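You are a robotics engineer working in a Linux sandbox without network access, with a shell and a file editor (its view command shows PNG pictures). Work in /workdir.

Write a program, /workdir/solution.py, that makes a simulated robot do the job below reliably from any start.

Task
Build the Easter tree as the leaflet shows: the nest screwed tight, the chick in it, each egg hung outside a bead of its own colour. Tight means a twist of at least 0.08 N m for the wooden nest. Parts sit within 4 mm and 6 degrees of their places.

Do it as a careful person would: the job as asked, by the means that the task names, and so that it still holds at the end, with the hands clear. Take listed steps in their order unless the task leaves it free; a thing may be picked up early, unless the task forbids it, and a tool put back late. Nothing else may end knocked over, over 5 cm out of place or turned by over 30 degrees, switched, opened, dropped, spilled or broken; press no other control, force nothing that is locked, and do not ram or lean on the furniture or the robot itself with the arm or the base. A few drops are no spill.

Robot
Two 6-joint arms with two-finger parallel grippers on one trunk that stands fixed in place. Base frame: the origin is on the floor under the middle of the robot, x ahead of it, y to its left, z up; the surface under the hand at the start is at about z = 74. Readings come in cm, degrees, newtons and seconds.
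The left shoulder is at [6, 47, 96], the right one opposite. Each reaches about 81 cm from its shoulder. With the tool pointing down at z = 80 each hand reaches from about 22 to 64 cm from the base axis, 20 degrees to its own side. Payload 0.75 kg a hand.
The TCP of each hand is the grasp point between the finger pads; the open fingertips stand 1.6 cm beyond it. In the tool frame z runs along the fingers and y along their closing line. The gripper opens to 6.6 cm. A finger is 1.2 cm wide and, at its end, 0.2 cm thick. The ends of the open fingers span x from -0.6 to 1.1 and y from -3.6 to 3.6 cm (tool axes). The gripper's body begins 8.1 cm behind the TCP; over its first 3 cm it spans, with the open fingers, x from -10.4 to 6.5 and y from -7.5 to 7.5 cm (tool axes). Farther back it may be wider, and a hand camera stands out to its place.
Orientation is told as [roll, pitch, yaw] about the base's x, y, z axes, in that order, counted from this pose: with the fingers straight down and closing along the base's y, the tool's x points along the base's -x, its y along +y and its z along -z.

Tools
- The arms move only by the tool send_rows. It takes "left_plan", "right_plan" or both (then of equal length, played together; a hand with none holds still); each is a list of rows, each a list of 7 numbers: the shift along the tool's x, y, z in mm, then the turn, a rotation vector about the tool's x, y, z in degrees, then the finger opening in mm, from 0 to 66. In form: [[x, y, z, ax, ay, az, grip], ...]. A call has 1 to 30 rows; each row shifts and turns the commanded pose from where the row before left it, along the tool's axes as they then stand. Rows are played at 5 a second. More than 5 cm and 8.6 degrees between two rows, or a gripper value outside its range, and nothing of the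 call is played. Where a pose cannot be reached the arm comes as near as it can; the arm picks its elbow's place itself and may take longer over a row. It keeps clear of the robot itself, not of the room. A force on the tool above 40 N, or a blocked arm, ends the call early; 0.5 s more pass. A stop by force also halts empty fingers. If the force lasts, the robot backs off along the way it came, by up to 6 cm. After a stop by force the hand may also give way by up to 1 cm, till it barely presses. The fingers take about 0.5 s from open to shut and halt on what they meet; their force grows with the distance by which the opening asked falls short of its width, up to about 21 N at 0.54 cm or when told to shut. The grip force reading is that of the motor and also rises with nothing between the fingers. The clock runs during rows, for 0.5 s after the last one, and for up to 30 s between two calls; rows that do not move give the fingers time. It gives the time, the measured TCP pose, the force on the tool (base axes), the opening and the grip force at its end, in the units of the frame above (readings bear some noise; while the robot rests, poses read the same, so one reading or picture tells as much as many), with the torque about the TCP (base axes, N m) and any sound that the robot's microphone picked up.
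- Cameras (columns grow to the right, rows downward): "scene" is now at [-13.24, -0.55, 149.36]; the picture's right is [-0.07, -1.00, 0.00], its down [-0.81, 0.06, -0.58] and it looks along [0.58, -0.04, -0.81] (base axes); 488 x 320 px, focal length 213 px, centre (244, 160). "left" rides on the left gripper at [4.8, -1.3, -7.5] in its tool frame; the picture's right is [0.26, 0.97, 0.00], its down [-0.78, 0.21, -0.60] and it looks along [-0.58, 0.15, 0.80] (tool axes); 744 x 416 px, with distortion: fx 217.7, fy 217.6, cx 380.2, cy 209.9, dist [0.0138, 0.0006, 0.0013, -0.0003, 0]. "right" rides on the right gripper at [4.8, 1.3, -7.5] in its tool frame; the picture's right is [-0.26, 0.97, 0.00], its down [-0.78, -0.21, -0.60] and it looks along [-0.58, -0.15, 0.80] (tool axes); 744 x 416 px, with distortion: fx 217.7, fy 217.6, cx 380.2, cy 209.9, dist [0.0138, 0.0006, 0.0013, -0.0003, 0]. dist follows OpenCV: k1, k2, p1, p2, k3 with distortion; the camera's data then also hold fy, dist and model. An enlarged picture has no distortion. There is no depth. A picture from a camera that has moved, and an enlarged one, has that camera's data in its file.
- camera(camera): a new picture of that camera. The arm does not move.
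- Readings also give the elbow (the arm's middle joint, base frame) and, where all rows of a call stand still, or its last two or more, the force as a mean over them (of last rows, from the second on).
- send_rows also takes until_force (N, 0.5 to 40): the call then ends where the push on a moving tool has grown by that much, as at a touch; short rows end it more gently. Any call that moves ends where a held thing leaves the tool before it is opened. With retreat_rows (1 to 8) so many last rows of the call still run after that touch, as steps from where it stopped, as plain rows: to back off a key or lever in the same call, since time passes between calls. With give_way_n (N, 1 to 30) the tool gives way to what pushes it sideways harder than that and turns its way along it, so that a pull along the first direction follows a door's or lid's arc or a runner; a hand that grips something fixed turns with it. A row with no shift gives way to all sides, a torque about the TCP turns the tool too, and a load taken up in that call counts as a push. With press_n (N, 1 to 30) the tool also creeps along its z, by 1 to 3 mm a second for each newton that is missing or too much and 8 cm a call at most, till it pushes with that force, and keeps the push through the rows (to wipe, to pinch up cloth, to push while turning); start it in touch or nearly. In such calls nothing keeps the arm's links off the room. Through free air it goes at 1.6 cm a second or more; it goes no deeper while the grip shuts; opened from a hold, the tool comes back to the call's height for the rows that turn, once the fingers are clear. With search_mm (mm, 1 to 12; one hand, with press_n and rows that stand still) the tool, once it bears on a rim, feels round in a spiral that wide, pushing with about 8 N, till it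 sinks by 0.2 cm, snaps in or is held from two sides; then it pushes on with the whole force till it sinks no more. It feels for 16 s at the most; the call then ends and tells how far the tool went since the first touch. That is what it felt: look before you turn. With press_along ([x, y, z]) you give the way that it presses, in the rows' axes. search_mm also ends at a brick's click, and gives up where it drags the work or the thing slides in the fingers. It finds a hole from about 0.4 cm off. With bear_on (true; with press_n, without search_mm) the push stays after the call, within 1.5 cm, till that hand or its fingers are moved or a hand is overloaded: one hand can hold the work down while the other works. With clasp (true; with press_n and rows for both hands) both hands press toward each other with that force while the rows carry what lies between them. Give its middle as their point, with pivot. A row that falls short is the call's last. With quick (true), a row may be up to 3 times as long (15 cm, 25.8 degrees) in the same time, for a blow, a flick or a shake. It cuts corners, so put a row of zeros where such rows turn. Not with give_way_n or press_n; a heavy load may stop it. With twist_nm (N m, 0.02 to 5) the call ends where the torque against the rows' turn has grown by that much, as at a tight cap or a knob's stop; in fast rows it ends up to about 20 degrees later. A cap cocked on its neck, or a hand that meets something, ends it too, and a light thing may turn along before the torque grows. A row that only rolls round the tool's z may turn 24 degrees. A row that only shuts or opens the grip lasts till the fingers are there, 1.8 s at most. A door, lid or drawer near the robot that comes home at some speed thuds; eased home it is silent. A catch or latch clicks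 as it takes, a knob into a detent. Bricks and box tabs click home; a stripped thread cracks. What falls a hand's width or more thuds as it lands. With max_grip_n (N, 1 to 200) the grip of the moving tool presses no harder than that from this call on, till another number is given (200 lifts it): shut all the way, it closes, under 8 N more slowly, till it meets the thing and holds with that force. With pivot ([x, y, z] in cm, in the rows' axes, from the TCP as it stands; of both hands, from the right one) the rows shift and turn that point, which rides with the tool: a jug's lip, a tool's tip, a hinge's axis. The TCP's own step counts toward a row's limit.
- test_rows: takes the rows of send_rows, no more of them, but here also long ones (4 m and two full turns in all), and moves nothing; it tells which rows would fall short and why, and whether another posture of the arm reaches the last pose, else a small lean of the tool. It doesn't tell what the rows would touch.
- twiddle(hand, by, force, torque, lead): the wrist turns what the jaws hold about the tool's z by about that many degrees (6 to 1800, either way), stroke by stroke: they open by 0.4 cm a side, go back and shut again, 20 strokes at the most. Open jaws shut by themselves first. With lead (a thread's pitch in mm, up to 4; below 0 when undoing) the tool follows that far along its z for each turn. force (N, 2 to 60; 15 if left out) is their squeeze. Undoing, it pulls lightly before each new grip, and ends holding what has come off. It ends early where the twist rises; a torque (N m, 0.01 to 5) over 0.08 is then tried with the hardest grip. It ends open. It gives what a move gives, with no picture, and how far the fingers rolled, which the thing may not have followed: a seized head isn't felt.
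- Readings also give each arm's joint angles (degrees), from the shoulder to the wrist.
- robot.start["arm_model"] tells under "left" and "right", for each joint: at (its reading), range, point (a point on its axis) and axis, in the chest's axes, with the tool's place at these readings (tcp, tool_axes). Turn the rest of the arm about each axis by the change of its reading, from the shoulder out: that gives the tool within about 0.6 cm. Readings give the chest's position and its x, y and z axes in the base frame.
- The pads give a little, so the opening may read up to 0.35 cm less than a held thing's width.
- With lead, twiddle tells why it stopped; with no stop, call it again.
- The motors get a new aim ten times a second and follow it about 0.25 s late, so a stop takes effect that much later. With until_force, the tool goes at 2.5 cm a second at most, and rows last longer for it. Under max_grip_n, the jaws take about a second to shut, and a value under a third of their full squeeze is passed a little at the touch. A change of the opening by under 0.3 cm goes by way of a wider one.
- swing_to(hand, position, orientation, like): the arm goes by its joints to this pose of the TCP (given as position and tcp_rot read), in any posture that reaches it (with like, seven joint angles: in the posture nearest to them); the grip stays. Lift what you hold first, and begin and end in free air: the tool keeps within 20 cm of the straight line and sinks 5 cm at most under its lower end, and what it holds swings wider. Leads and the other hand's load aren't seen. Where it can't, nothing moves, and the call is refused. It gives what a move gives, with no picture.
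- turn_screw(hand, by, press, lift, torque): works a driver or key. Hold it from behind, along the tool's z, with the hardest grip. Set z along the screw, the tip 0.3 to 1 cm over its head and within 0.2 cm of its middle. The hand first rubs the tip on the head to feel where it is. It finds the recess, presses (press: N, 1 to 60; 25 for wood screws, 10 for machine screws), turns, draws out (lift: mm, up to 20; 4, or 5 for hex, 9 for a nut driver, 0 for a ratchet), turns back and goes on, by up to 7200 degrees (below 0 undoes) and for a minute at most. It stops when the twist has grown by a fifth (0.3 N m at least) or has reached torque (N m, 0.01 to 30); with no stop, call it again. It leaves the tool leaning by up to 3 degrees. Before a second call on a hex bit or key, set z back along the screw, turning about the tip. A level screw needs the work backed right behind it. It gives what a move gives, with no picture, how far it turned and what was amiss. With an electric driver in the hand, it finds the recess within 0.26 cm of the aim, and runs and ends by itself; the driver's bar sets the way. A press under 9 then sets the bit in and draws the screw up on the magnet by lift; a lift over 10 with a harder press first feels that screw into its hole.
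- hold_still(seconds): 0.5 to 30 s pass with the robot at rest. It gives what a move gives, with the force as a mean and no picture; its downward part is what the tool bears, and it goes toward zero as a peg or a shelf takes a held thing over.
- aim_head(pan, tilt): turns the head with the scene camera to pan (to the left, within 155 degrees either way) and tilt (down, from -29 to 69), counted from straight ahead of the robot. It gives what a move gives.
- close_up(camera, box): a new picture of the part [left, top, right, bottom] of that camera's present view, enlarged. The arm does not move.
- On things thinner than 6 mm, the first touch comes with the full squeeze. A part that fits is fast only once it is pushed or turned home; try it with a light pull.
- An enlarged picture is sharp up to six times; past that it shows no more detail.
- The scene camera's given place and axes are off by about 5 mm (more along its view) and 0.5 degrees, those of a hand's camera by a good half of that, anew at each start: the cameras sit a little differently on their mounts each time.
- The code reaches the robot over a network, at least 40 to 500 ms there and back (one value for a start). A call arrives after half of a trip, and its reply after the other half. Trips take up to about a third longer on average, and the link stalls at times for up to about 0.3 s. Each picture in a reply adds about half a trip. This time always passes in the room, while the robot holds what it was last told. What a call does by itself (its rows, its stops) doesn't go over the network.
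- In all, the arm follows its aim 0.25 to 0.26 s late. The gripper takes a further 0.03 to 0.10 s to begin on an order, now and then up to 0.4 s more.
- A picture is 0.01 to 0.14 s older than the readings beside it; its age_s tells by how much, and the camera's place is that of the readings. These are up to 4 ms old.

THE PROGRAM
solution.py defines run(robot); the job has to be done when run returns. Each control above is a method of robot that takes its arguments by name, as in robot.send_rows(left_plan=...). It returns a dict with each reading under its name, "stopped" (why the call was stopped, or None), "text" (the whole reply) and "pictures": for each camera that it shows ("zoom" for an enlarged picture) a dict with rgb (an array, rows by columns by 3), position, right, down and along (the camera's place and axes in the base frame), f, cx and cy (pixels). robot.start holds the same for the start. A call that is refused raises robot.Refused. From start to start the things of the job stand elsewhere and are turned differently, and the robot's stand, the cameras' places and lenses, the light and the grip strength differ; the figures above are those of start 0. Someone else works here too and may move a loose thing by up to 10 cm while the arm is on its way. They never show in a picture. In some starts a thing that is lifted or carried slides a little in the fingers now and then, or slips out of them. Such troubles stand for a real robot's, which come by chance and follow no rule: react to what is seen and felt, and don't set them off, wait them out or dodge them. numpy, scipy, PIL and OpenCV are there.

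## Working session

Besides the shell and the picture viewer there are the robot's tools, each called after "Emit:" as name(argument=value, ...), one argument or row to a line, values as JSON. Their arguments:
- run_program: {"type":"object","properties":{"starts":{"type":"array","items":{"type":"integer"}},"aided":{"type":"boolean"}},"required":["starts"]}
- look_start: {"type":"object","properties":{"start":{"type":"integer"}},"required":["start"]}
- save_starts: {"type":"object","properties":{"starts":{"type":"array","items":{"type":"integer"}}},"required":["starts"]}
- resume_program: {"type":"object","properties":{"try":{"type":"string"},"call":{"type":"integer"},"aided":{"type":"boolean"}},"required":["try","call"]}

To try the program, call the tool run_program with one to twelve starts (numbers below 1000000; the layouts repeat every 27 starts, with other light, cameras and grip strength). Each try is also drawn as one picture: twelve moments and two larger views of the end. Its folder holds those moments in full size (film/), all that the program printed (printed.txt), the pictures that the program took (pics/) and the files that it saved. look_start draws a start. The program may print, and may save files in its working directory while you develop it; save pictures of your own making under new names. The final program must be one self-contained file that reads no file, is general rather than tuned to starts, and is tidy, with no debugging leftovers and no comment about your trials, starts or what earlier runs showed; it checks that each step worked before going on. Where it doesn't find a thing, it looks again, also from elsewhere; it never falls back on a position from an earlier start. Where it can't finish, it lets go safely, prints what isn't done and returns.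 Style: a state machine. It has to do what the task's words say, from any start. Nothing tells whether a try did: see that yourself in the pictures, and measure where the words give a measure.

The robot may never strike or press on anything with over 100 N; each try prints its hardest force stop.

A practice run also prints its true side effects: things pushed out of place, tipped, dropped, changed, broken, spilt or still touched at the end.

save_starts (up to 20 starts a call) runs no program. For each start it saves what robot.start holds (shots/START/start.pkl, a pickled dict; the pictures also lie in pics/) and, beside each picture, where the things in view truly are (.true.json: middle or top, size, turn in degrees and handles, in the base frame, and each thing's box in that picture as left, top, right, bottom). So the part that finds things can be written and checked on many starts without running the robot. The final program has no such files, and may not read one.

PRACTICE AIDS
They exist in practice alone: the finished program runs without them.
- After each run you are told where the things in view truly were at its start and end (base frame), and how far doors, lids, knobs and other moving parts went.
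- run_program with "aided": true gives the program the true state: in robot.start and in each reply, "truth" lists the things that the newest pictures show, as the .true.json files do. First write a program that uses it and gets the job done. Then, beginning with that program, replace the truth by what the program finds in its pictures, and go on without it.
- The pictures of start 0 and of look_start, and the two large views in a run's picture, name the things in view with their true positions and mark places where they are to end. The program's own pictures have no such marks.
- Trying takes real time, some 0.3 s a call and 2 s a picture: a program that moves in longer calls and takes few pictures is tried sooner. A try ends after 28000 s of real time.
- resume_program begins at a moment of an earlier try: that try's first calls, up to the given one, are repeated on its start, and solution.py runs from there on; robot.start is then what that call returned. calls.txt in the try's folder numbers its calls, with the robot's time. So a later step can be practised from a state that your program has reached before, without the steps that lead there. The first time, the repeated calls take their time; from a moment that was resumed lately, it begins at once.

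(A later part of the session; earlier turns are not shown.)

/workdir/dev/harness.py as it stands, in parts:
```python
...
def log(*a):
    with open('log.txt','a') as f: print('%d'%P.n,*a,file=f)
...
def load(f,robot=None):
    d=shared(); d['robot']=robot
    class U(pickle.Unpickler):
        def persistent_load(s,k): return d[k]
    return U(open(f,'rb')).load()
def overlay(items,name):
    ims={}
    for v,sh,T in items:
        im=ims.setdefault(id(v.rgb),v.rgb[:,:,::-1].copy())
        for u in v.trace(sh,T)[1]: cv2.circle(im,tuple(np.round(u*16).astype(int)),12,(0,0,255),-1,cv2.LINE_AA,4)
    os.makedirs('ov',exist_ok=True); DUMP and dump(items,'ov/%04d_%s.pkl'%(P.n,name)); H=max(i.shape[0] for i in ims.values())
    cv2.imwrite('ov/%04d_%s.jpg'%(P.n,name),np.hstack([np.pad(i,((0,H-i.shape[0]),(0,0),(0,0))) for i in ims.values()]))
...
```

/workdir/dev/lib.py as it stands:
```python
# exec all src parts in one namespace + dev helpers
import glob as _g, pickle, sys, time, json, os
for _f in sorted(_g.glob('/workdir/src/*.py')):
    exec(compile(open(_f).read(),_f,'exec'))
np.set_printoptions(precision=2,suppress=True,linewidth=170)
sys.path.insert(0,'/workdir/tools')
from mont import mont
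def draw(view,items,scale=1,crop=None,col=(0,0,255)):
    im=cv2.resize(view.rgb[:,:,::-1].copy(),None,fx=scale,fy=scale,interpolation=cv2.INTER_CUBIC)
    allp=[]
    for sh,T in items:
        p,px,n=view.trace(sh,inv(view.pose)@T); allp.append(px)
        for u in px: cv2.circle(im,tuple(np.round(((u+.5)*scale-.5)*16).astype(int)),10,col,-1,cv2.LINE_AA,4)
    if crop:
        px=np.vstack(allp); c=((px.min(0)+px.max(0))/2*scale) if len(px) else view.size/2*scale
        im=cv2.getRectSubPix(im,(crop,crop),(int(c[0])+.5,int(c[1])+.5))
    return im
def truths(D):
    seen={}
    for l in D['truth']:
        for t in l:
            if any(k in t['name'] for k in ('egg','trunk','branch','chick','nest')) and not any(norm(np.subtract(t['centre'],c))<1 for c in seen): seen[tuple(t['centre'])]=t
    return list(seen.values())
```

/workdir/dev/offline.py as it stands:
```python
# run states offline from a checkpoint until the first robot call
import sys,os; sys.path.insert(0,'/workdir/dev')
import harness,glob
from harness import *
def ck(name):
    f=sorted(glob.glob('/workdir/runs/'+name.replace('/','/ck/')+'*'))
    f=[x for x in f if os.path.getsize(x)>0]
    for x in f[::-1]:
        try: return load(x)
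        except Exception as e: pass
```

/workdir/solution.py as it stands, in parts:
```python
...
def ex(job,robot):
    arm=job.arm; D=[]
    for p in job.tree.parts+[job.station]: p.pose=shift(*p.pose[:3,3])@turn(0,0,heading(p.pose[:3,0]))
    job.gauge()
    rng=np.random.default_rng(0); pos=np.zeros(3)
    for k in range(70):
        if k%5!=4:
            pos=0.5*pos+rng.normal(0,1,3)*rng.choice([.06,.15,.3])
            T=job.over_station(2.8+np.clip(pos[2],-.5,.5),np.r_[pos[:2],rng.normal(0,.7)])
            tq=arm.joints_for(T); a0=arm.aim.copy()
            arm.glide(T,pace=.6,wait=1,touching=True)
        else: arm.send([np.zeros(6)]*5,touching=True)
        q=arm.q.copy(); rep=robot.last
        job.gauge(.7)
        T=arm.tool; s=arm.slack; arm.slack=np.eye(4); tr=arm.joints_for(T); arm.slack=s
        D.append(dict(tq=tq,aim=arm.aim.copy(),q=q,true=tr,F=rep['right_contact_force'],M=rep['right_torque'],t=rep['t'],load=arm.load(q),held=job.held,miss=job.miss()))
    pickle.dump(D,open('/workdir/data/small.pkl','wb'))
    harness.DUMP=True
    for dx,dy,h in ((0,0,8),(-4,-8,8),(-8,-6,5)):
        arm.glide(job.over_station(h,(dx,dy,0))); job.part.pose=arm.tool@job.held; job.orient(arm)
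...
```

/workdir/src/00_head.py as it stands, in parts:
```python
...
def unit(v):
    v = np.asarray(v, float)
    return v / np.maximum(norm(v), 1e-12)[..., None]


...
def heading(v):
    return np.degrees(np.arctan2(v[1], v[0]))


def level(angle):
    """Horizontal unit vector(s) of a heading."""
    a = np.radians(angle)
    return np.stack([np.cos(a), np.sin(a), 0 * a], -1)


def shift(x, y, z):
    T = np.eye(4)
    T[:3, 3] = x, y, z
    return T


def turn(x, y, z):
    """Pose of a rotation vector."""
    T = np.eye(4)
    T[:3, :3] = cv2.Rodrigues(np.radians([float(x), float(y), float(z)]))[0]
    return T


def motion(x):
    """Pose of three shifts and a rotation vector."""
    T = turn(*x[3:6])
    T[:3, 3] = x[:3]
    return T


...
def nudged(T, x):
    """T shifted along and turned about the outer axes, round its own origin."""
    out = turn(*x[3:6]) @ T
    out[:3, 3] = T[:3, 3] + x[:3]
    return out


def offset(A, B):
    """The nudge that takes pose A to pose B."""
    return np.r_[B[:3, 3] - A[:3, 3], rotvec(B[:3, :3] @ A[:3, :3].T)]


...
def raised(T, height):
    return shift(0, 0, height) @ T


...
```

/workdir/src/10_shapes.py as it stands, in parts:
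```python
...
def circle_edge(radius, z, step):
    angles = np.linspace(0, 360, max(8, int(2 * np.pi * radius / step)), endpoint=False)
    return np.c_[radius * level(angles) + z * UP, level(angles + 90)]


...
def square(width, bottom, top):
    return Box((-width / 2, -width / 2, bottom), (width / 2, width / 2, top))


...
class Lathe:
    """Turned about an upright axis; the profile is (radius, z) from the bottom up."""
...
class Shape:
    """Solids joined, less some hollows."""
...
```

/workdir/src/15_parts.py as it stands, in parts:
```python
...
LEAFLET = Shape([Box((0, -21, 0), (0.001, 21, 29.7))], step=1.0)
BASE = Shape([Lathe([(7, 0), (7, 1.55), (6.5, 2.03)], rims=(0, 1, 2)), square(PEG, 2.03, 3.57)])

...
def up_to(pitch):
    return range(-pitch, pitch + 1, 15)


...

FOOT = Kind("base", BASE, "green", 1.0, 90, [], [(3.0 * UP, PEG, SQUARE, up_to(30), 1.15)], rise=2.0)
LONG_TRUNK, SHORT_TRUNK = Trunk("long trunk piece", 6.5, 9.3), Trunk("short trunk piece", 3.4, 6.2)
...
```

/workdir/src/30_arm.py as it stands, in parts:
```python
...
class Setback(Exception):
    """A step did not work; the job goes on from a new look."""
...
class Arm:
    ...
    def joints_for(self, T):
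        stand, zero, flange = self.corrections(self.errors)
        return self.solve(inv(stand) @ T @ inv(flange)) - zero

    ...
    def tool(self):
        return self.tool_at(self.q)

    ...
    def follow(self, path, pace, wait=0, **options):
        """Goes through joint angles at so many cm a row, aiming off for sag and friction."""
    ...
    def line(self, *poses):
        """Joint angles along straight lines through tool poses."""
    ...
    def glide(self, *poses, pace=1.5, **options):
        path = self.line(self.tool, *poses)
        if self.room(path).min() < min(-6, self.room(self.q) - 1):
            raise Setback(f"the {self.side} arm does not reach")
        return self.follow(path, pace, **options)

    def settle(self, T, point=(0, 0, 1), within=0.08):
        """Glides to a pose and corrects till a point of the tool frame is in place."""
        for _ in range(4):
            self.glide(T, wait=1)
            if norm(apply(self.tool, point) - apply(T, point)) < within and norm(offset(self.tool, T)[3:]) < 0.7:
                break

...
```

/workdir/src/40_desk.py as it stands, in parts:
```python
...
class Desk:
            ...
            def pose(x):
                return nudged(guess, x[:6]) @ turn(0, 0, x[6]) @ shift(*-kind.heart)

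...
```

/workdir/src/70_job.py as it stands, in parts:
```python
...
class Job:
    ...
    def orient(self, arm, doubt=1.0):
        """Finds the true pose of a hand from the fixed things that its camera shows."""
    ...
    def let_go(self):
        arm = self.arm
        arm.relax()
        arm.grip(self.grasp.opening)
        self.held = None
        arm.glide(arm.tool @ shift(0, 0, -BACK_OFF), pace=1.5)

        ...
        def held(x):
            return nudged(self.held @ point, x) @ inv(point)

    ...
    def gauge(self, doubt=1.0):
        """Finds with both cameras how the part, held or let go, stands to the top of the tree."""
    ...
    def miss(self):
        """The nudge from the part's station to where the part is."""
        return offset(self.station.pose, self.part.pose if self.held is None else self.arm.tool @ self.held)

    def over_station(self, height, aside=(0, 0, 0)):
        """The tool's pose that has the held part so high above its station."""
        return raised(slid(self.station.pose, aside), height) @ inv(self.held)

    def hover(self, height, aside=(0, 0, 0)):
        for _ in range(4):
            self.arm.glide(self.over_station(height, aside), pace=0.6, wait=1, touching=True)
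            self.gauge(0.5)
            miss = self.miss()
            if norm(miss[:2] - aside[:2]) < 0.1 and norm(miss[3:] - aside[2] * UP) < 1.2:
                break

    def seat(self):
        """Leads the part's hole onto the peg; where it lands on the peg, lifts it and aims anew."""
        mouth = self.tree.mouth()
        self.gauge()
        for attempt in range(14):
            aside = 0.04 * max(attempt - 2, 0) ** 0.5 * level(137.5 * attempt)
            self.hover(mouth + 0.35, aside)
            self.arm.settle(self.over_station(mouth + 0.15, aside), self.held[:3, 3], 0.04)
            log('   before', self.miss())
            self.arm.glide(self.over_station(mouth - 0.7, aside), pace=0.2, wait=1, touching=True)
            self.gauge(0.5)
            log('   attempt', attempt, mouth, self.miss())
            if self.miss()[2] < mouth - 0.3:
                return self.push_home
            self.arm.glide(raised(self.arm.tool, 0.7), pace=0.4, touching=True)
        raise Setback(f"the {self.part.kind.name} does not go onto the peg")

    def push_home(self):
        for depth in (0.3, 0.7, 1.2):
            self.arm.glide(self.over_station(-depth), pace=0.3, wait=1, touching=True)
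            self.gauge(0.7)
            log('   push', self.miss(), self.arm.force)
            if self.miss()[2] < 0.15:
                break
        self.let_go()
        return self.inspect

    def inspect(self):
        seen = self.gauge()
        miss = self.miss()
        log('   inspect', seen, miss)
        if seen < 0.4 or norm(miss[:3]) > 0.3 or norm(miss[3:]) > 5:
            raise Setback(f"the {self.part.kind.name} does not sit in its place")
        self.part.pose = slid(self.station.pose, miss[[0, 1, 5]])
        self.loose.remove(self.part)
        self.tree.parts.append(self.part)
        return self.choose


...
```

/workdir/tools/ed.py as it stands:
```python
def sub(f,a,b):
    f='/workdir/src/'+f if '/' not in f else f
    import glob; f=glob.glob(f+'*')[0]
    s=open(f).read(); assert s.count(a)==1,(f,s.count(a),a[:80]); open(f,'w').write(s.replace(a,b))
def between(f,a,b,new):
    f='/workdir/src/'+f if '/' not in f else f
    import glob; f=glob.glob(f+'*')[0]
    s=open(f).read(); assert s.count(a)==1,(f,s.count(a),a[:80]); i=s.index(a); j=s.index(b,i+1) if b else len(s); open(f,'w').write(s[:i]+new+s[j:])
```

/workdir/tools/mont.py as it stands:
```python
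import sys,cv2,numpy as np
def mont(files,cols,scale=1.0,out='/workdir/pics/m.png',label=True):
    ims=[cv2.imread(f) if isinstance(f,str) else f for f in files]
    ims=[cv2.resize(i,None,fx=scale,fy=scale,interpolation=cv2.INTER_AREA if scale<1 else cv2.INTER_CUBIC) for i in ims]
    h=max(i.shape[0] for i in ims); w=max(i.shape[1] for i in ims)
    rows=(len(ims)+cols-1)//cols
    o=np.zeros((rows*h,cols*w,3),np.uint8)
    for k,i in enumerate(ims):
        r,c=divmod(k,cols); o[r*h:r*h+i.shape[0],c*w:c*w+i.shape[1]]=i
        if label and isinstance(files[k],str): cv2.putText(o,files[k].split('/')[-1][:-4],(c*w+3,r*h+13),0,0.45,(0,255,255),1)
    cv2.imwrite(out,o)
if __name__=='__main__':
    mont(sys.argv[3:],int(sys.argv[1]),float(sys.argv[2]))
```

```bash
cd /workdir && cat > /tmp/p.py <<'EOF'
import pickle,numpy as np,cv2,sys
sys.path.insert(0,'/workdir/dev'); from lib import *
D=pickle.load(open('/workdir/data/small.pkl','rb'))
A={k:np.array([d[k] for d in D]) for k in D[0]}
def plot(x,y,title,cols=None):
    im=np.full((260,300,3),255,np.uint8); xr=np.abs(x).max()*1.05; y0=np.median(y); yr=np.abs(y-y0).max()*1.1
    cv2.line(im,(150,0),(150,260),(200,200,200)); cv2.line(im,(0,130),(300,130),(200,200,200))
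    for i,(a,b) in enumerate(zip(x,y)): cv2.circle(im,(int(150+a/xr*150),int(130-(b-y0)/yr*120)),2,(0,0,255) if cols is not None and cols[i] else (0,0,0),-1)
    cv2.putText(im,'%s x%.2f y%.2f+-%.2f'%(title,xr,y0,yr),(2,12),0,.42,(200,0,0)); return im
dq=np.diff(A['q'],axis=0); w=np.arange(1,len(D))%5==4
res=A['aim']+Arm.SAG*A['load']-A['q']
ims=[plot(dq[:,j],res[1:,j],'aim-q %d'%j,w) for j in range(6)]+[plot(dq[:,j],(A['true']-A['q'])[1:,j],'true-q %d'%j,w) for j in range(6)]
mont(ims,6)
print('band',Arm.STICK+Arm.STICK_PER_LOAD*np.abs(A['load'][0]))
print('err q',(A['q']-A['tq']).std(0),'true-q',(A['true']-A['q']).std(0))
H=np.array([offset(A['held'][0],h) for h in A['held']]); print(H[::8])
EOF
python3 /tmp/p.py
```

```text
band [0.08 0.66 0.35 0.16 0.21 0.2 ]
err q [0.09 0.14 0.18 0.29 0.16 0.33] true-q [0.06 0.06 0.19 0.51 0.11 0.58]
[[ 0.    0.    0.    0.    0.    0.  ]
 [ 0.15 -0.01  0.17 -0.3  -0.2  -0.51]
 [ 0.15 -0.01  0.18 -0.2  -0.17 -0.43]
 [ 0.15 -0.01  0.17 -0.25 -0.2  -0.46]
 [ 0.15 -0.01  0.17 -0.28 -0.35 -0.51]
 [ 0.16 -0.01  0.18 -0.29 -0.26 -0.46]
 [ 0.2  -0.01  0.26 -0.01 -0.73 -0.24]
 [ 0.2  -0.01  0.25  0.01 -0.71 -0.21]
 [ 0.2  -0.01  0.26  0.   -0.74 -0.23]]
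```

View /workdir/pics/m.png

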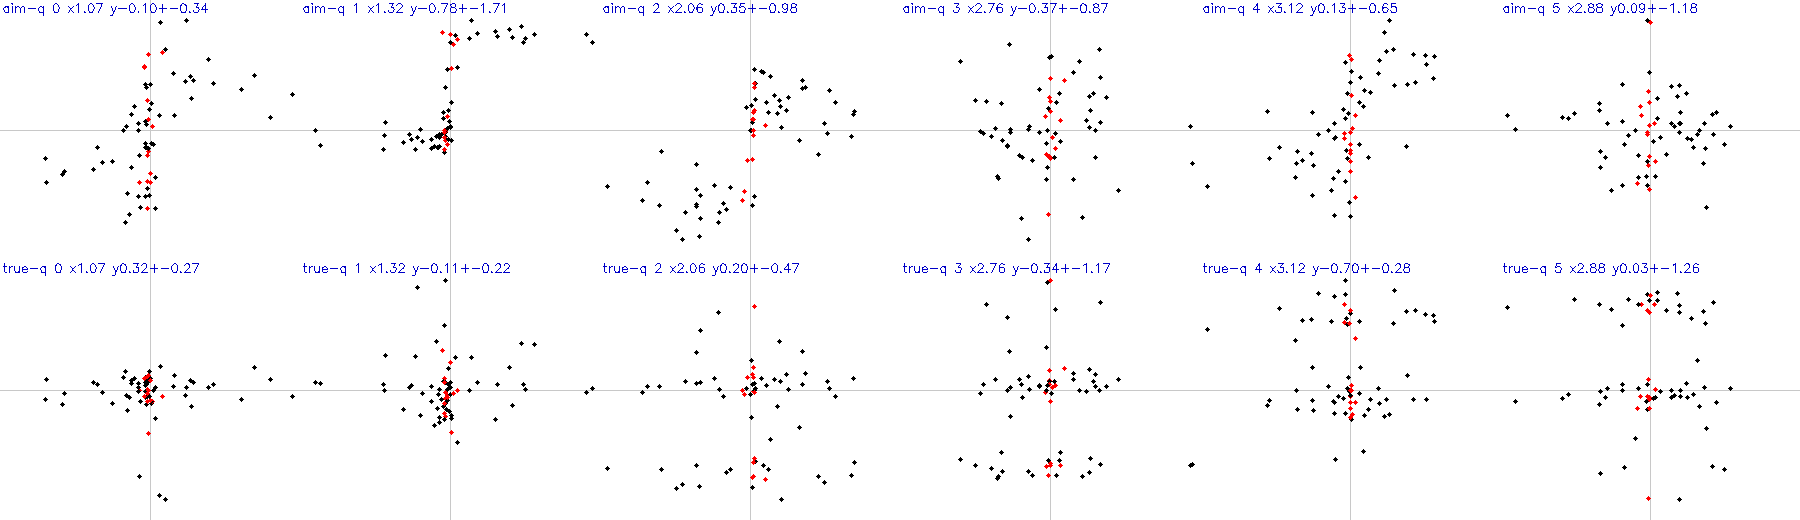

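```bash
cd /workdir && cat >> /tmp/p.py <<'EOF'
def ts(ys,title):
    im=np.full((190,1400,3),255,np.uint8); y0=np.median(ys[0]); yr=max(np.abs(y-y0).max() for y in ys)*1.05
    for y,c in zip(ys,[(0,0,0),(0,0,255),(0,160,0)]):
        p=np.c_[10+np.arange(len(y))*19.7,95-(y-y0)/yr*90].astype(np.int32); cv2.polylines(im,[p],False,c,1,cv2.LINE_AA)
        for u in p: cv2.circle(im,tuple(u),2,c,-1)
    cv2.putText(im,'%s +-%.2f'%(title,yr),(2,12),0,.42,(200,0,0)); return im
mont([ts([A['q'][:,j],(A['aim']+Arm.SAG*A['load'])[:,j]-np.median(res[:,j])],'q%d'%j) for j in (0,3,4,5)],1)
print(np.corrcoef(res.T))
EOF
python3 /tmp/p.py | tail -6
```

```text
[[ 1.    0.03  0.1   0.07 -0.46  0.25]
 [ 0.03  1.   -0.56 -0.31  0.35  0.1 ]
 [ 0.1  -0.56  1.    0.51 -0.58 -0.28]
 [ 0.07 -0.31  0.51  1.   -0.28 -0.8 ]
 [-0.46  0.35 -0.58 -0.28  1.   -0.14]
 [ 0.25  0.1  -0.28 -0.8  -0.14  1.  ]]
```

View /workdir/pics/m.png

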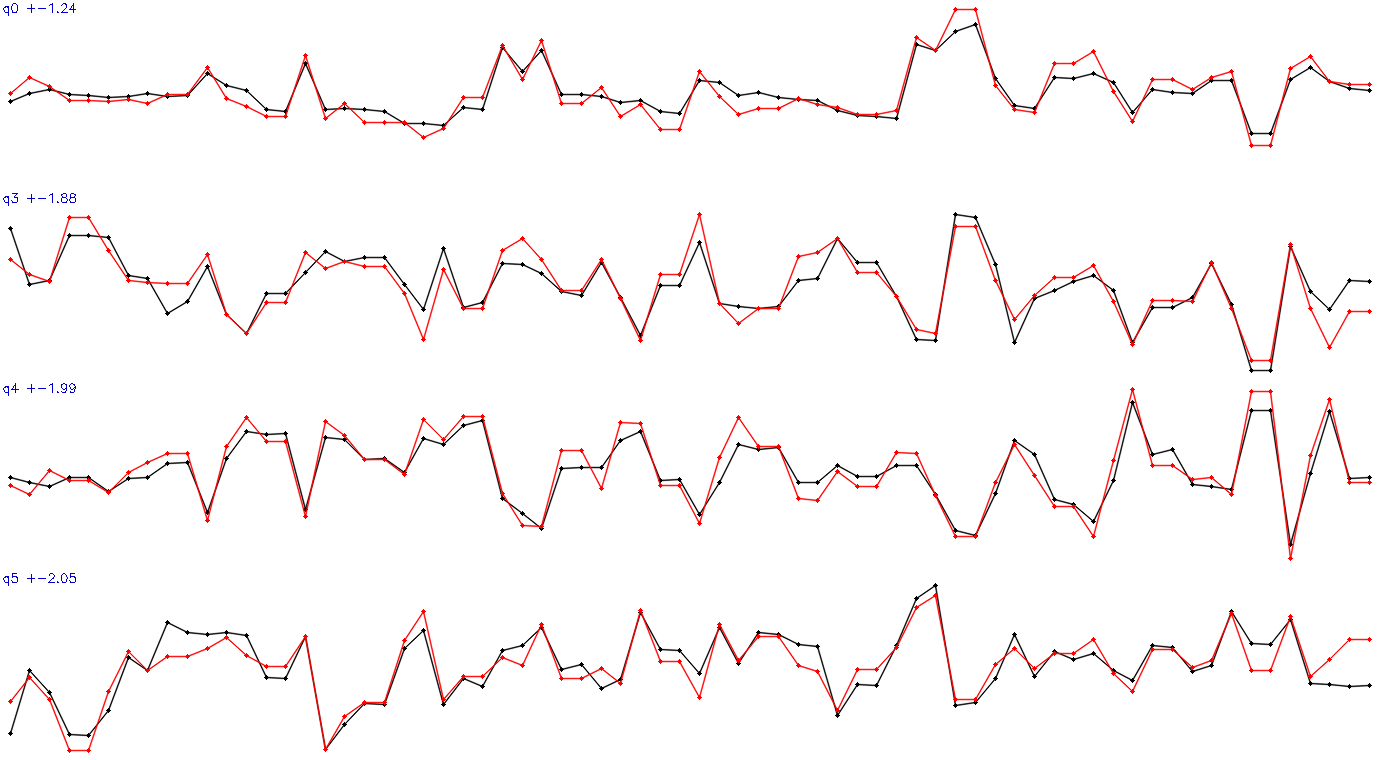

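```bash
cd /workdir && cat > /tmp/b.py <<'EOF'
import sys; sys.path.insert(0,'/workdir/dev')
from offline import *
its=[load(f) for f in sorted(glob.glob('/workdir/runs/020_start0/ov/*orient.pkl'))]
class Ring:
    def __init__(s,r,z,far): s.e=circle_edge(r,z,.25); s.far=far
    def edges(s,eye):
        n=unit(s.e[:,:3]*[1,1,0]); f=np.sum(n*(eye-s.e[:,:3]),1)>0
        return s.e[f] if s.far==0 else s.e[~f] if s.far==1 else s.e
rings=[Ring(7,0,0),Ring(7,1.55,0),Ring(6.5,2.03,2)]; peg=Shape([square(PEG,2.03,3.57)])
def sc(r,z): return np.diag([1+r/7,1+r/7,1,1])@shift(0,0,z)
def scene(x):
    o=[]
    for k,it in enumerate(its):
        c=motion(x[10+6*k:16+6*k])
        o+=[(v,s,c@T) for v,s,T in it[:2]]
        v,_,T=it[2]; M=it[0][2]; B=inv(M)@T; B=shift(B[0,3]+x[0],B[1,3]+x[1],0)@turn(0,0,heading(B[:3,0])+x[2]); T=c@M@B
        o+=[(v,r,T@sc(*x[3+2*i:5+2*i])) for i,r in enumerate(rings)]+[(v,peg,T@shift(0,0,x[9]))]
    return o
f=Fit(scene,[.3,.3,2,.3,.01,.3,.3,.3,.3,.3]+[.3,.3,.3,1,1,1]*3,(6,5,4,3,2,2)); print(f.x[:10],f.doubt[:10],np.round(f.shares,1))
os.chdir('/tmp'); harness.P=type('P',(),{'n':0}); overlay(scene(f.x),'b'); im=cv2.imread('/tmp/ov/0000_b.jpg'); mont([im[:,:744],im[:,744:1488]],1,1.3)
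EOF
python3 /tmp/b.py
cat > solution.py <<'EOF'
import os; os.environ['OMP_NUM_THREADS']='1'
import sys; sys.path.insert(0,'/workdir/dev')
import harness
from harness import *
def ex(job,robot):
    arm=job.arm; D=[]
    for p in job.tree.parts+[job.station]: p.pose=shift(*p.pose[:3,3])@turn(0,0,heading(p.pose[:3,0]))
    job.gauge()
    rng=np.random.default_rng(0)
    for k in range(8):
        a=rng.normal(0,.3,3); T=job.over_station(2.8,a); aim=T; o=[]
        for i in range(4):
            q=arm.joints_for(aim); d=arm.joints_for(raised(aim,1))-q
            arm.follow([q+np.sign(d)*np.maximum(np.abs(d),0.8)],1.0)
            arm.follow([q],0.4,wait=1+2*(k%2))
            e=offset(T@job.held,arm.tool@job.held); o.append(e[:3]); aim=nudged(aim,-offset(T,arm.tool))
        arm.glide(raised(aim,-.4),pace=.2); o.append(offset(T@job.held,arm.tool@job.held)[:3])
        log(*o)
def run(robot): harness.run(robot,resume='016_start0/0096',extra=ex)
EOF
```

```text
[-0.04  0.07  0.02  0.07  0.    0.12  0.02  0.1   0.05  0.04] [0.09 0.16 1.85 0.09 0.01 0.09 0.25 0.06 0.14 0.14] [1.  0.  0.  0.  0.9 0.  1.  0.  0.1 0.5 0.8 0.  1.  0.  0.4 0.8 0.9 0.7]
```

View /workdir/pics/m.png

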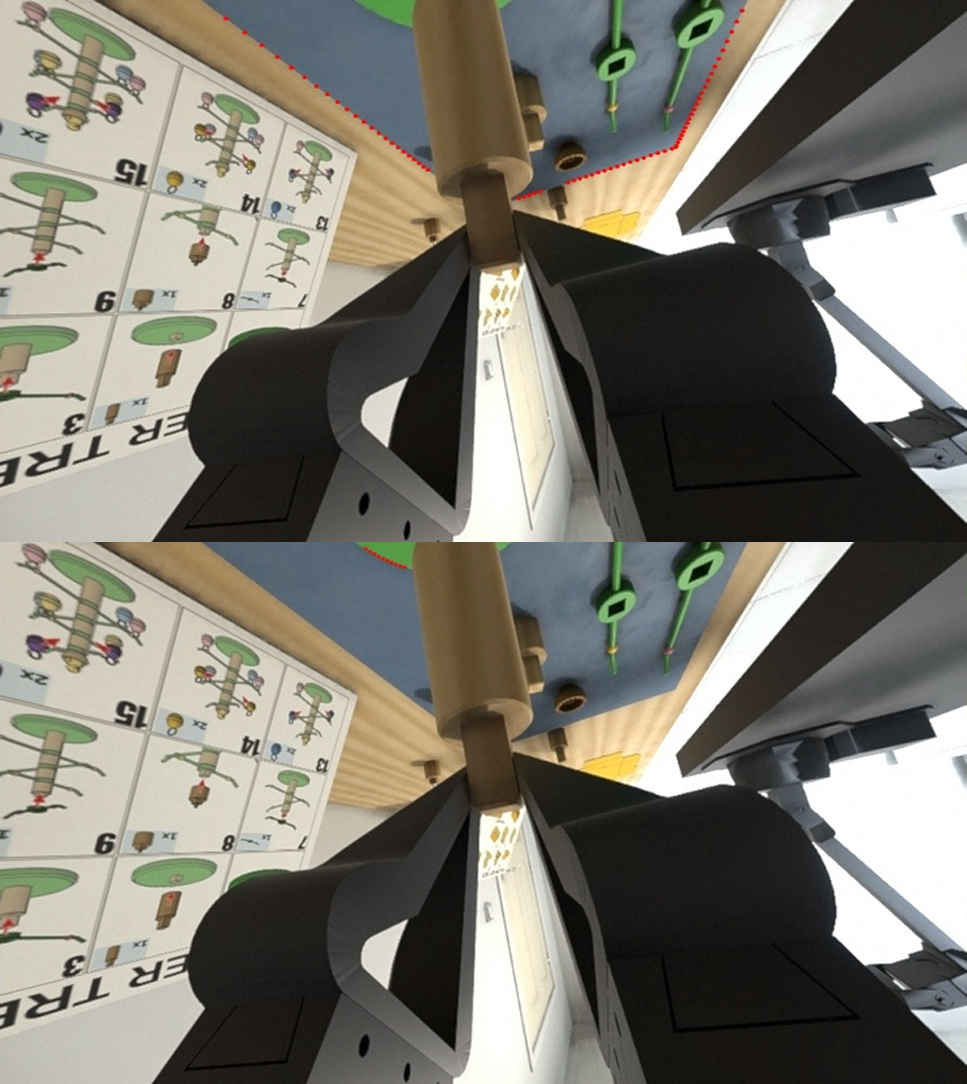

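Emit:
resume_program(
  try="016_start0",
  call=96,
)

```text
start 0: the program ran to its end; ended at 253 s after 74 calls; force stops 0; side effects: et trunk is still touched; picture: runs/021_start0/film.png
truly, at the start (base frame, cm): long trunk piece middle [32.6, -13.4, 79.2], turned -16.0 degrees; longest branch middle [27.7, 3.0, 75.7], turned -90.0 degrees; hanging egg middle [61.1, -58.6, 77.1], turned -33.0 degrees; hanging egg middle [50.6, -55.0, 77.1], turned 101.0 degrees; short trunk piece middle [42.9, 29.2, 77.1], turned -84.0 degrees; long branch middle [27.7, -27.0, 75.7], turned -90.0 degrees; hanging egg middle [45.3, -50.6, 77.7], turned -101.0 degrees; hanging egg middle [39.1, -30.0, 77.7], turned -37.0 degrees; short trunk piece middle [42.1, 2.0, 77.7], turned 161.0 degrees; short branch middle [34.0, 3.0, 75.7], turned -90.0 degrees; hanging egg middle [34.3, -47.3, 77.7], turned 116.0 degrees; hanging egg middle [33.1, -40.8, 77.7], turned -19.0 degrees; studded trunk piece middle [67.2, 25.2, 76.7], turned -97.0 degrees; shortest branch middle [34.0, -27.0, 75.7], turned -90.0 degrees; hanging egg middle [39.9, -49.7, 77.7], turned 36.0 degrees; hanging egg middle [55.3, -38.1, 77.7], turned -160.0 degrees
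truly, at the end (base frame, cm): long trunk piece middle [42.3, -14.1, 83.2], turned 81.0 degrees; longest branch middle [27.7, 3.0, 75.7], turned -90.0 degrees; hanging egg middle [61.1, -58.6, 77.1], turned -33.0 degrees; hanging egg middle [50.6, -55.0, 77.1], turned 101.0 degrees; short trunk piece middle [42.9, 29.2, 77.1], turned -84.0 degrees; long branch middle [27.7, -27.0, 75.7], turned -90.0 degrees; hanging egg middle [45.3, -50.6, 77.7], turned -101.0 degrees; hanging egg middle [39.1, -30.0, 77.7], turned -37.0 degrees; short trunk piece middle [42.1, 2.0, 77.7], turned 161.0 degrees; short branch middle [34.0, 3.0, 75.7], turned -90.0 degrees; hanging egg middle [34.3, -47.3, 77.7], turned 116.0 degrees; hanging egg middle [33.1, -40.8, 77.7], turned -19.0 degrees; studded trunk piece middle [67.2, 25.2, 76.7], turned -97.0 degrees; shortest branch middle [34.0, -27.0, 75.7], turned -90.0 degrees; hanging egg middle [39.9, -49.7, 77.7], turned 36.0 degrees; hanging egg middle [55.3, -38.1, 77.7], turned -160.0 degrees
```

```bash
cd /workdir && grep -v "fit gauge" runs/021_start0/log.txt | cut -c1-400
```

```text
107 [ 0.19 -0.11  0.18] [-0.01  0.05  0.02] [-0.01  0.16  0.11] [ 0.06 -0.09  0.07] [-0.25 -0.08 -0.91]
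116 [0.1  0.01 0.29] [ 0.03  0.02 -0.  ] [-0.01 -0.02 -0.02] [0.06 0.03 0.03] [-0.2  -0.09 -0.82]
125 [ 0.12 -0.    0.15] [0.19 0.03 0.11] [-0.24 -0.07 -0.01] [ 0.13  0.19 -0.03] [-0.26 -0.15 -0.56]
134 [ 0.02 -0.11 -0.07] [-0.02  0.17  0.23] [ 0.18 -0.11  0.08] [ 0.04 -0.05 -0.05] [-0.25  0.23 -0.47]
143 [-0.04 -0.01  0.14] [ 0.05 -0.03 -0.04] [ 0.11 -0.09  0.05] [0.03 0.23 0.17] [-0.16 -0.14 -0.69]
152 [ 0.14 -0.13  0.14] [0.01 0.05 0.13] [0.01 0.14 0.04] [ 0.16 -0.12 -0.01] [-0.41  0.03 -0.7 ]
161 [-0.   -0.09  0.15] [0.15 0.22 0.06] [ 0.04 -0.08  0.07] [-0.    0.07  0.01] [-0.24  0.1  -0.7 ]
170 [ 0.19 -0.25  0.16] [0.01 0.21 0.06] [-0.05 -0.04  0.01] [0.02 0.11 0.03] [-0.29 -0.03 -0.66]
```

```bash
cd /workdir
cat > /tmp/e.py <<'EOF'
import sys; sys.path.insert(0,'/workdir/tools')
from ed import *
between('70','    def hover(self','    def inspect(','''    def seat(self):
        """Leads the part's hole onto the peg; where it lands on the peg, lifts it and aims anew."""
        arm, mouth = self.arm, self.tree.mouth()
        self.gauge()
        for attempt in range(14):
            aside = 0.04 * max(attempt - 2, 0) ** 0.5 * level(137.5 * attempt)
            arm.glide(self.over_station(mouth + 0.5, aside), pace=0.6, wait=1, touching=True)
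            self.gauge(0.5)
            arm.settle(self.over_station(mouth + 0.15, aside), self.held[:3, 3], 0.07)
            log('   before', self.miss())
            arm.glide(self.over_station(mouth - 0.7, aside), pace=0.2, wait=1, touching=True)
            self.gauge(0.7)
            log('   attempt', attempt, self.miss())
            if self.miss()[2] < mouth - 0.4:
                return self.push_home
        raise Setback(f"the {self.part.kind.name} does not go onto the peg")

    def push_home(self):
        for _ in range(6):
            self.arm.glide(self.over_station(max(self.miss()[2] - 1.3, -0.3)), pace=0.3, wait=1, touching=True)
            self.gauge(0.7)
            log('   push', self.miss(), self.arm.force)
            if self.miss()[2] < 0.17:
                break
        self.let_go()
        return self.inspect

''')
sub('15','[Lathe([(7, 0), (7, 1.55), (6.5, 2.03)], rims=(0, 1, 2)), square(PEG, 2.03, 3.57)]','[Lathe([(7, 0), (7, 1.7), (6.5, 2.2)], rims=(0, 1, 2)), square(PEG, 2.2, 3.75)]')
sub('15','[(3.0 * UP, PEG, SQUARE, up_to(30), 1.15)], rise=2.0','[(3.2 * UP, PEG, SQUARE, up_to(30), 1.15)], rise=2.2')
EOF
python3 /tmp/e.py
cat > solution.py <<'EOF'
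import os; os.environ['OMP_NUM_THREADS']='1'
import sys; sys.path.insert(0,'/workdir/dev')
import harness
harness.DUMP=True
def run(robot): harness.run(robot,until=lambda job,name: len(job.tree.parts)==9 and name=='carry' and job.station.action=='screw')
EOF
cat > tools/lg <<'EOF'
#!/bin/bash
# short log of runs matching $1, from call $2 on
for d in /workdir/runs/$1*; do echo "== ${d##*/}"; awk -v n=${2:-0} '($1+0>=n)||($1+0==0&&s){s=1;print}' $d/log.txt | grep -v "fit \|find\|^[0-9]* TAKE\|CARRY\|CHOOSE\|aim_head\|PREPARE\|INSPECT\|PUSH_HOME\| before\|SEAT" | cut -c1-${3:-170}; done
EOF
chmod +x tools/lg
```

```text
(no output)
```

Emit:
run_program(
  starts=[0,1],
)

```text
start 0: the program ran to its end; ended at 574 s after 469 calls; force stops 0; side effects: et nest is still touched; picture: runs/022_start0/film.png
truly, at the start (base frame, cm): long trunk piece middle [32.6, -13.4, 79.2], turned -16.0 degrees; longest branch middle [27.7, 3.0, 75.7], turned -90.0 degrees; hanging egg middle [61.1, -58.6, 77.1], turned -33.0 degrees; hanging egg middle [50.6, -55.0, 77.1], turned 101.0 degrees; short trunk piece middle [42.9, 29.2, 77.1], turned -84.0 degrees; long branch middle [27.7, -27.0, 75.7], turned -90.0 degrees; hanging egg middle [45.3, -50.6, 77.7], turned -101.0 degrees; hanging egg middle [39.1, -30.0, 77.7], turned -37.0 degrees; short trunk piece middle [42.1, 2.0, 77.7], turned 161.0 degrees; short branch middle [34.0, 3.0, 75.7], turned -90.0 degrees; hanging egg middle [34.3, -47.3, 77.7], turned 116.0 degrees; hanging egg middle [33.1, -40.8, 77.7], turned -19.0 degrees; studded trunk piece middle [67.2, 25.2, 76.7], turned -97.0 degrees; shortest branch middle [34.0, -27.0, 75.7], turned -90.0 degrees; hanging egg middle [39.9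, -49.7, 77.7], turned 36.0 degrees; hanging egg middle [55.3, -38.1, 77.7], turned -160.0 degrees
truly, at the end (base frame, cm): long trunk piece middle [43.1, -14.7, 81.4], turned 78.0 degrees; longest branch middle [43.1, -14.7, 84.4], turned -13.0 degrees; short trunk piece middle [43.1, -14.7, 92.2], turned -104.0 degrees; hanging egg middle [39.1, -30.0, 77.7], turned -37.0 degrees; short trunk piece middle [43.1, -14.7, 87.6], turned -103.0 degrees; short branch middle [43.1, -14.6, 93.5], turned -14.0 degrees; hanging egg middle [34.3, -47.3, 77.7], turned 116.0 degrees; hanging egg middle [33.1, -40.8, 77.7], turned -19.0 degrees; studded trunk piece middle [43.1, -14.7, 96.4], turned -105.0 degrees; shortest branch middle [43.1, -14.7, 98.1], turned 75.0 degrees; hanging egg middle [39.9, -49.7, 77.7], turned 36.0 degrees; wooden chick middle [53.4, 7.1, 76.8], turned -62.0 degrees; wooden nest middle [33.5, -3.2, 79.6], turned -91.0 degrees; project board middle [40.5, -12.0, 74.9], turned -90.0 degrees; tree foot middle [43.1, -14.7, 76.5], turned -12.0 degrees; yellow gift box right inner wall middle [34.5, 57.2, 74.1], turned to -0.0 degrees (shut 90.0, open 0.0)
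truly, parts that move: yellow gift box right inner wall turns from 90 (shut) to 0 (open) degrees: -0 at the start, -0 to -0 on the way, -0 at the end

start 1: the program ran to its end; ended at 351 s after 232 calls; force stops 0; side effects: none; picture: runs/022_start1/film.png
truly, at the start (base frame, cm): long trunk piece middle [42.4, 8.5, 79.2], turned -19.0 degrees; longest branch middle [27.7, -2.0, 75.7], turned -90.0 degrees; hanging egg middle [32.1, -14.6, 77.7], turned -92.0 degrees; short trunk piece middle [48.5, 9.6, 77.7], turned -177.0 degrees; long branch middle [27.7, -32.0, 75.7], turned -90.0 degrees; hanging egg middle [47.6, -45.4, 77.7], turned 140.0 degrees; hanging egg middle [30.7, -47.7, 77.7], turned -53.0 degrees; short trunk piece middle [43.5, -1.8, 77.7], turned -5.0 degrees; short branch middle [34.0, -2.0, 75.7], turned -90.0 degrees; hanging egg middle [50.2, -61.0, 77.1], turned 9.0 degrees; hanging egg middle [39.4, -52.4, 77.7], turned 167.0 degrees; studded trunk piece middle [33.4, 17.7, 77.3], turned -88.0 degrees; shortest branch middle [34.0, -32.0, 75.7], turned -90.0 degrees; hanging egg middle [59.2, -60.1, 77.1], turned 8.0 degrees; hanging egg middle [58.4, -51.1, 77.1], turned -130.0 degrees; wooden chick middle [55.5, 18.1, 76.8], turned 166.0 degrees
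truly, at the end (base frame, cm): long trunk piece middle [45.3, -18.1, 81.4], turned 75.0 degrees; longest branch middle [45.3, -18.1, 84.4], turned -15.0 degrees; hanging egg middle [32.1, -14.6, 77.7], turned -92.0 degrees; hanging egg middle [65.6, -45.9, 77.1], turned -18.0 degrees; short trunk piece middle [53.3, 11.1, 77.7], turned -176.0 degrees; long branch middle [45.4, -18.1, 89.0], turned 76.0 degrees; hanging egg middle [30.7, -47.7, 77.7], turned -52.0 degrees; short trunk piece middle [45.3, -18.1, 87.6], turned 75.0 degrees; short branch middle [34.0, -2.0, 75.7], turned -90.0 degrees; hanging egg middle [39.4, -52.4, 77.7], turned 167.0 degrees; studded trunk piece middle [33.4, 17.7, 77.3], turned -88.0 degrees; shortest branch middle [34.0, -32.0, 75.7], turned -90.0 degrees; wooden chick middle [55.6, 18.1, 76.8], turned 166.0 degrees; wooden nest middle [34.5, 11.7, 75.8], turned -33.0 degrees; tree foot middle [45.3, -18.1, 76.5], turned -16.0 degrees; project board middle [40.5, -17.0, 74.9], turned -90.0 degrees
Traceback (most recent call last):
  File "/workdir/dev/harness.py", line 89, in run
    try: st=job.step(st) if hasattr(job,'step') else st()
                                                     ~~^^
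  File "/workdir/src/70_job.py", line 250, in approach
    raise Setback(f"the {part.kind.name} is not where it was")
lib.Setback: the short trunk piece is not where it was
```

```bash
cd /workdir && tools/lg 022 80
```

```text
== 022_start0
87 APPROACH t=128 cpu=37 right long trunk piece at [ 33. -13.] t0 w1.4 p-45 tool h-14 t45 -> seat [ 43. -15.] t0 tool h78 t45
112    attempt 0 [ 0.07  0.18  1.62 -0.16  0.77  0.06]
120    attempt 1 [-0.   -0.03  0.89  0.21 -0.31  0.39]
123    push [ 0.02 -0.01  0.04 -0.02 -0.22  0.41] [-1.7 -2.   6.2]
128    inspect 0.8085087377665406 [-0.   -0.03  0.05 -0.29 -0.28  0.72]
128 APPROACH t=174 cpu=39 right longest branch at [28.  3.] t0 w3.2 p-15 tool h59 t14 -> seat [ 43. -15.] t0 tool h139 t14
153    attempt 0 [-0.05 -0.02  2.05 -0.06  0.19  0.17]
156    push [-0.05  0.01  0.76 -0.07  0.19  0.01] [1.4 1.3 3.7]
159    push [-0.05  0.04  0.07  0.31  0.06  0.13] [-0.7 -0.5  8.3]
164    inspect 0.7332454199903309 [-0.03  0.    0.02  0.82  0.07 -0.37]
164 APPROACH t=212 cpu=42 right short trunk piece at [42.  2.] t0 w3.2 p-45 tool h12 t45 -> seat [ 43. -15.] t0 tool h108 t45
186    attempt 0 [ 0.03  0.05  1.03  0.42 -0.16  0.16]
189    push [ 0.03  0.    0.04  0.26 -0.15  0.33] [-5.  -3.7  5. ]
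194    inspect 0.7302733798904398 [ 0.   -0.01  0.02 -0.8  -0.39  0.08]
194 APPROACH t=248 cpu=45 right long branch at [ 28. -27.] t0 w3.2 p-15 tool h-59 t15 -> seat [ 43. -15.] t0 tool h108 t14
216    attempt 0 [ 0.06  0.03  1.97  0.09 -0.37 -0.76]
219    push [ 0.03  0.06  0.57  0.33 -0.32 -0.16] [ 1.2 -0.4  3.1]
222    push [ 0.07  0.05  0.11 -0.09 -0.77 -0.1 ] [ 1.7  0.6 10.3]
227    inspect 0.7534093234945618 [ 0.02 -0.03 -0.07  0.33 -1.41  0.67]
227 APPROACH t=288 cpu=49 left short trunk piece at [43. 29.] t2 w1.4 p30 tool h93 t30 -> set down [39. -1.] t0 tool h0 t30
239 SET_DOWN t=309 cpu=49 
246 SURVEY t=317 cpu=50 
255 APPROACH t=323 cpu=51 right short trunk piece at [39. -1.] t0 w1.4 p-45 tool h0 t45 -> seat [ 43. -15.] t0 tool h78 t45
278    attempt 0 [ 0.1  -0.06  0.75  0.21 -0.23  0.17]
281    push [ 0.12  0.09  0.03  0.76 -0.25 -0.52] [1.6 0.8 7.3]
286    inspect 0.6503335736194605 [-0.03 -0.03 -0.06  0.52  1.99  0.42]
286 APPROACH t=360 cpu=54 right short branch at [34.  3.] t0 w3.2 p-15 tool h59 t14 -> seat [ 43. -15.] t0 tool h138 t14
308    attempt 0 [-0.04 -0.01  2.21 -0.23 -0.14  0.03]
311    push [-0.04  0.02  1.04  0.48 -0.58 -0.08] [-1.8 -1.   3.7]
314    push [-0.03 -0.01  0.11  0.61 -0.32 -0.03] [-3.9 -2.5  6.8]
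319    inspect 0.680928879555568 [-0.03  0.02  0.06  0.14 -0.09 -0.26]
319 APPROACH t=393 cpu=58 left studded trunk piece at [67. 25.] t0 w3.2 p-30 tool h-22 t30 -> set down [37.  1.] t0 tool h-90 t30
323 APPROACH t=404 cpu=59 left studded trunk piece at [67. 25.] t0 w3.2 p-30 tool h-22 t30 -> set down [37.  1.] t0 tool h-105 t30
333 SET_DOWN t=416 cpu=59 
340 SURVEY t=424 cpu=60 
349 APPROACH t=428 cpu=61 right studded trunk piece at [37.  1.] t0 w3.2 p-45 tool h15 t45 -> seat [ 43. -15.] t0 tool h91 t45
371    attempt 0 [-0.03  0.15  1.66  0.35 -0.19  0.42]
381    attempt 1 [ 0.02  0.23  1.66  0.36 -0.3   0.26]
391    attempt 2 [-0.01 -0.01  1.06  0.25 -0.02  0.13]
394    push [ 0.01  0.01  0.05  0.26 -0.36  0.54] [1.4 0.3 4.1]
399    inspect 0.6634077640360991 [ 0.03  0.07 -0.03  1.1  -0.88 -0.45]
399 APPROACH t=483 cpu=66 right shortest branch at [ 34. -27.] t0 w3.2 p-30 tool h-59 t29 -> seat [ 43. -14.] t0 tool h105 t30
423    attempt 0 [-0.04 -0.04  0.28 -0.17  0.35 -0.42]
426    push [ 0.   -0.01 -0.01  0.05 -0.51 -0.05] [-0.4 -0.7  6.8]
431    inspect 0.6750172690232089 [-0.01 -0.01 -0.   -0.35 -1.72 -0.18]
431 APPROACH t=523 cpu=69 left nest at [39. 15.] t0 w4.2 p30 tool h-105 t30 -> set down [33. -3.] t0 tool h-105 t30
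445 SET_DOWN t=546 cpu=70 
452 SURVEY t=554 cpu=70 
461 APPROACH t=558 cpu=72 right nest at [33. -3.] t0 w4.2 p0 tool h0 t0 -> screw [ 43. -15.] t0 tool h0 t0
469 END built 8
== 022_start1
87 APPROACH t=149 cpu=36 right long trunk piece at [43.  9.] t0 w3.2 p-45 tool h27 t45 -> seat [ 46. -18.] t0 tool h120 t45
110    attempt 0 [ 0.19  0.14  1.57  0.68 -0.02 -0.14]
120    attempt 1 [-0.03  0.04  1.01 -0.13  0.34 -0.21]
123    push [-0.07  0.06 -0.02  0.03  0.3  -0.18] [-10.7  -3.3   8.5]
128    inspect 0.7737772114489676 [-0.03 -0.    0.03 -0.37 -0.59 -0.05]
128 APPROACH t=208 cpu=39 right longest branch at [28. -2.] t0 w3.2 p-15 tool h89 t14 -> seat [ 46. -18.] t0 tool h164 t14
149    attempt 0 [0.15 0.03 2.03 0.27 0.09 0.04]
152    push [ 0.27  0.03  0.72 -0.03  0.07  0.  ] [1.5 0.2 3.5]
155    push [ 0.25  0.06  0.04  0.29  0.31 -0.25] [ 2.1  1.  10.3]
160    inspect 0.544033973471379 [ 0.21  0.    0.1  -0.42 -1.63 -0.48]
160 APPROACH t=248 cpu=43 right short trunk piece at [44. -2.] t0 w1.4 p-45 tool h-2 t45 -> seat [ 46. -18.] t0 tool h75 t45
185    attempt 0 [-0.08 -0.06  0.82  0.05  0.07  0.02]
188    push [-0.01  0.02  0.01  0.02  0.2  -0.14] [-1.8 -2.9  8.4]
193    inspect 0.7132785450120007 [ 0.02  0.06 -0.06  0.85 -0.37  0.44]
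193 APPROACH t=294 cpu=45 right long branch at [ 28. -32.] t0 w3.2 p-15 tool h-89 t14 -> seat [ 46. -18.] t0 tool h75 t14
218    attempt 0 [ 0.06  0.08  2.1   0.25 -0.33 -0.19]
221    push [ 0.05  0.06  0.84  0.06 -0.63  0.07] [0.9 0.9 3.6]
224    push [ 0.05  0.06  0.08 -0.19 -0.41  0.08] [-4.2 -1.7  7.4]
229    inspect 0.7080704491861946 [ 0.09 -0.01 -0.04  1.01 -1.    0.93]
229 APPROACH t=345 cpu=48 right short trunk piece at [49. 10.] t0 w3.2 p-45 tool h37 t45 -> seat [ 46. -18.] t0 tool h106 t45
232 Traceback (most recent call last):
  File "/workdir/dev/harness.py", line 89, in run
    try: st=job.step(st) if hasattr(job,'step') else st()
                                                     ~~^^
  File "/workdir/src/70_job.py", line 250, in approach
    raise Setback(f"the {part.kind.name} is not where it was")
lib.Setback: the short trunk piece is not where it was

232 END built 4
```

```bash
cd /workdir && sed -i "s#sorted(glob.glob('/workdir/runs/020_start0/ov/\*orient.pkl'))#[f for f in sorted(glob.glob('/workdir/runs/022_start0/ov/00[45]*orient.pkl'))][:6]#; s#\[.3,.3,.3,1,1,1\]\*3#[.3,.3,.3,1,1,1]*len(its)#; s#; im=cv2.imread.*##" /tmp/b.py && python3 /tmp/b.py; grep "fit gauge" runs/022_start1/log.txt | sed -n 8,13p; python3 tools/mont.py 1 1.0 runs/022_start1/ov/0149_gauge.jpg runs/022_start1/ov/0155_gauge.jpg runs/022_start1/ov/0160_gauge.jpg
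```

```text
[-0.    0.07  0.19 -0.05  0.    0.08  0.14  0.06  0.16  0.12] [0.04 0.06 1.74 0.04 0.01 0.04 0.08 0.03 0.06 0.08] [0.6 0.8 0.5 1.  0.7 0.  0.6 0.9 0.4 0.9 0.9 0.7 0.9 0.9 0.  0.  0.  0.  0.6 0.9 0.9 0.9 0.8 0.6 0.9 0.  0.  0.  0.8 0.  0.8 0.8 0.7 0.9 0.9 0.7]
140    fit gauge sup 0.72 n 1281 [0.6 0.8 0.7 0.7 0.7 0.8] [ 0.07  0.01  0.   -0.09 -0.09  0.14  0.03  0.01 -0.13 -0.08  1.04  0.12 -0.01  0.02 -0.18  0.02 -0.02 -0.19]
143    fit gauge sup 0.72 n 1235 [0.6 0.8 0.8 0.7 0.7 0.8] [-0.02  0.    0.01  0.04 -0.02  0.02  0.01  0.   -0.01 -0.03  0.17  0.07 -0.01  0.    0.05  0.   -0.    0.05]
149    fit gauge sup 0.70 n 1190 [0.6 0.8 0.6 0.7 0.7 0.8] [ 0.01 -0.06 -0.02  0.15  0.08 -0.02 -0.01 -0.    0.02 -0.07 -0.06  0.11  0.01 -0.   -0.04  0.02  0.03 -0.04]
152    fit gauge sup 0.65 n 1148 [0.5 0.8 0.4 0.7 0.7 0.7] [ 0.05 -0.03 -0.01  0.05  0.07 -0.02  0.01 -0.   -0.   -0.05  0.06  0.02  0.02 -0.   -0.01  0.    0.02 -0.01]
155    fit gauge sup 0.63 n 1112 [0.5 0.8 0.3 0.6 0.7 0.7] [-0.01  0.    0.01  0.09  0.05 -0.03 -0.01 -0.   -0.01  0.14 -0.53  0.01  0.02 -0.    0.03  0.01  0.02  0.03]
160    fit gauge sup 0.61 n 1301 [0.2 0.8 0.6 0.5 0.7 0.8] [-0.02 -0.07 -0.    0.18 -0.08 -0.56 -0.1   0.14 -0.03 -0.57  2.01 -0.69 -0.01 -0.01  0.22 -0.04 -0.08  0.22]
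```

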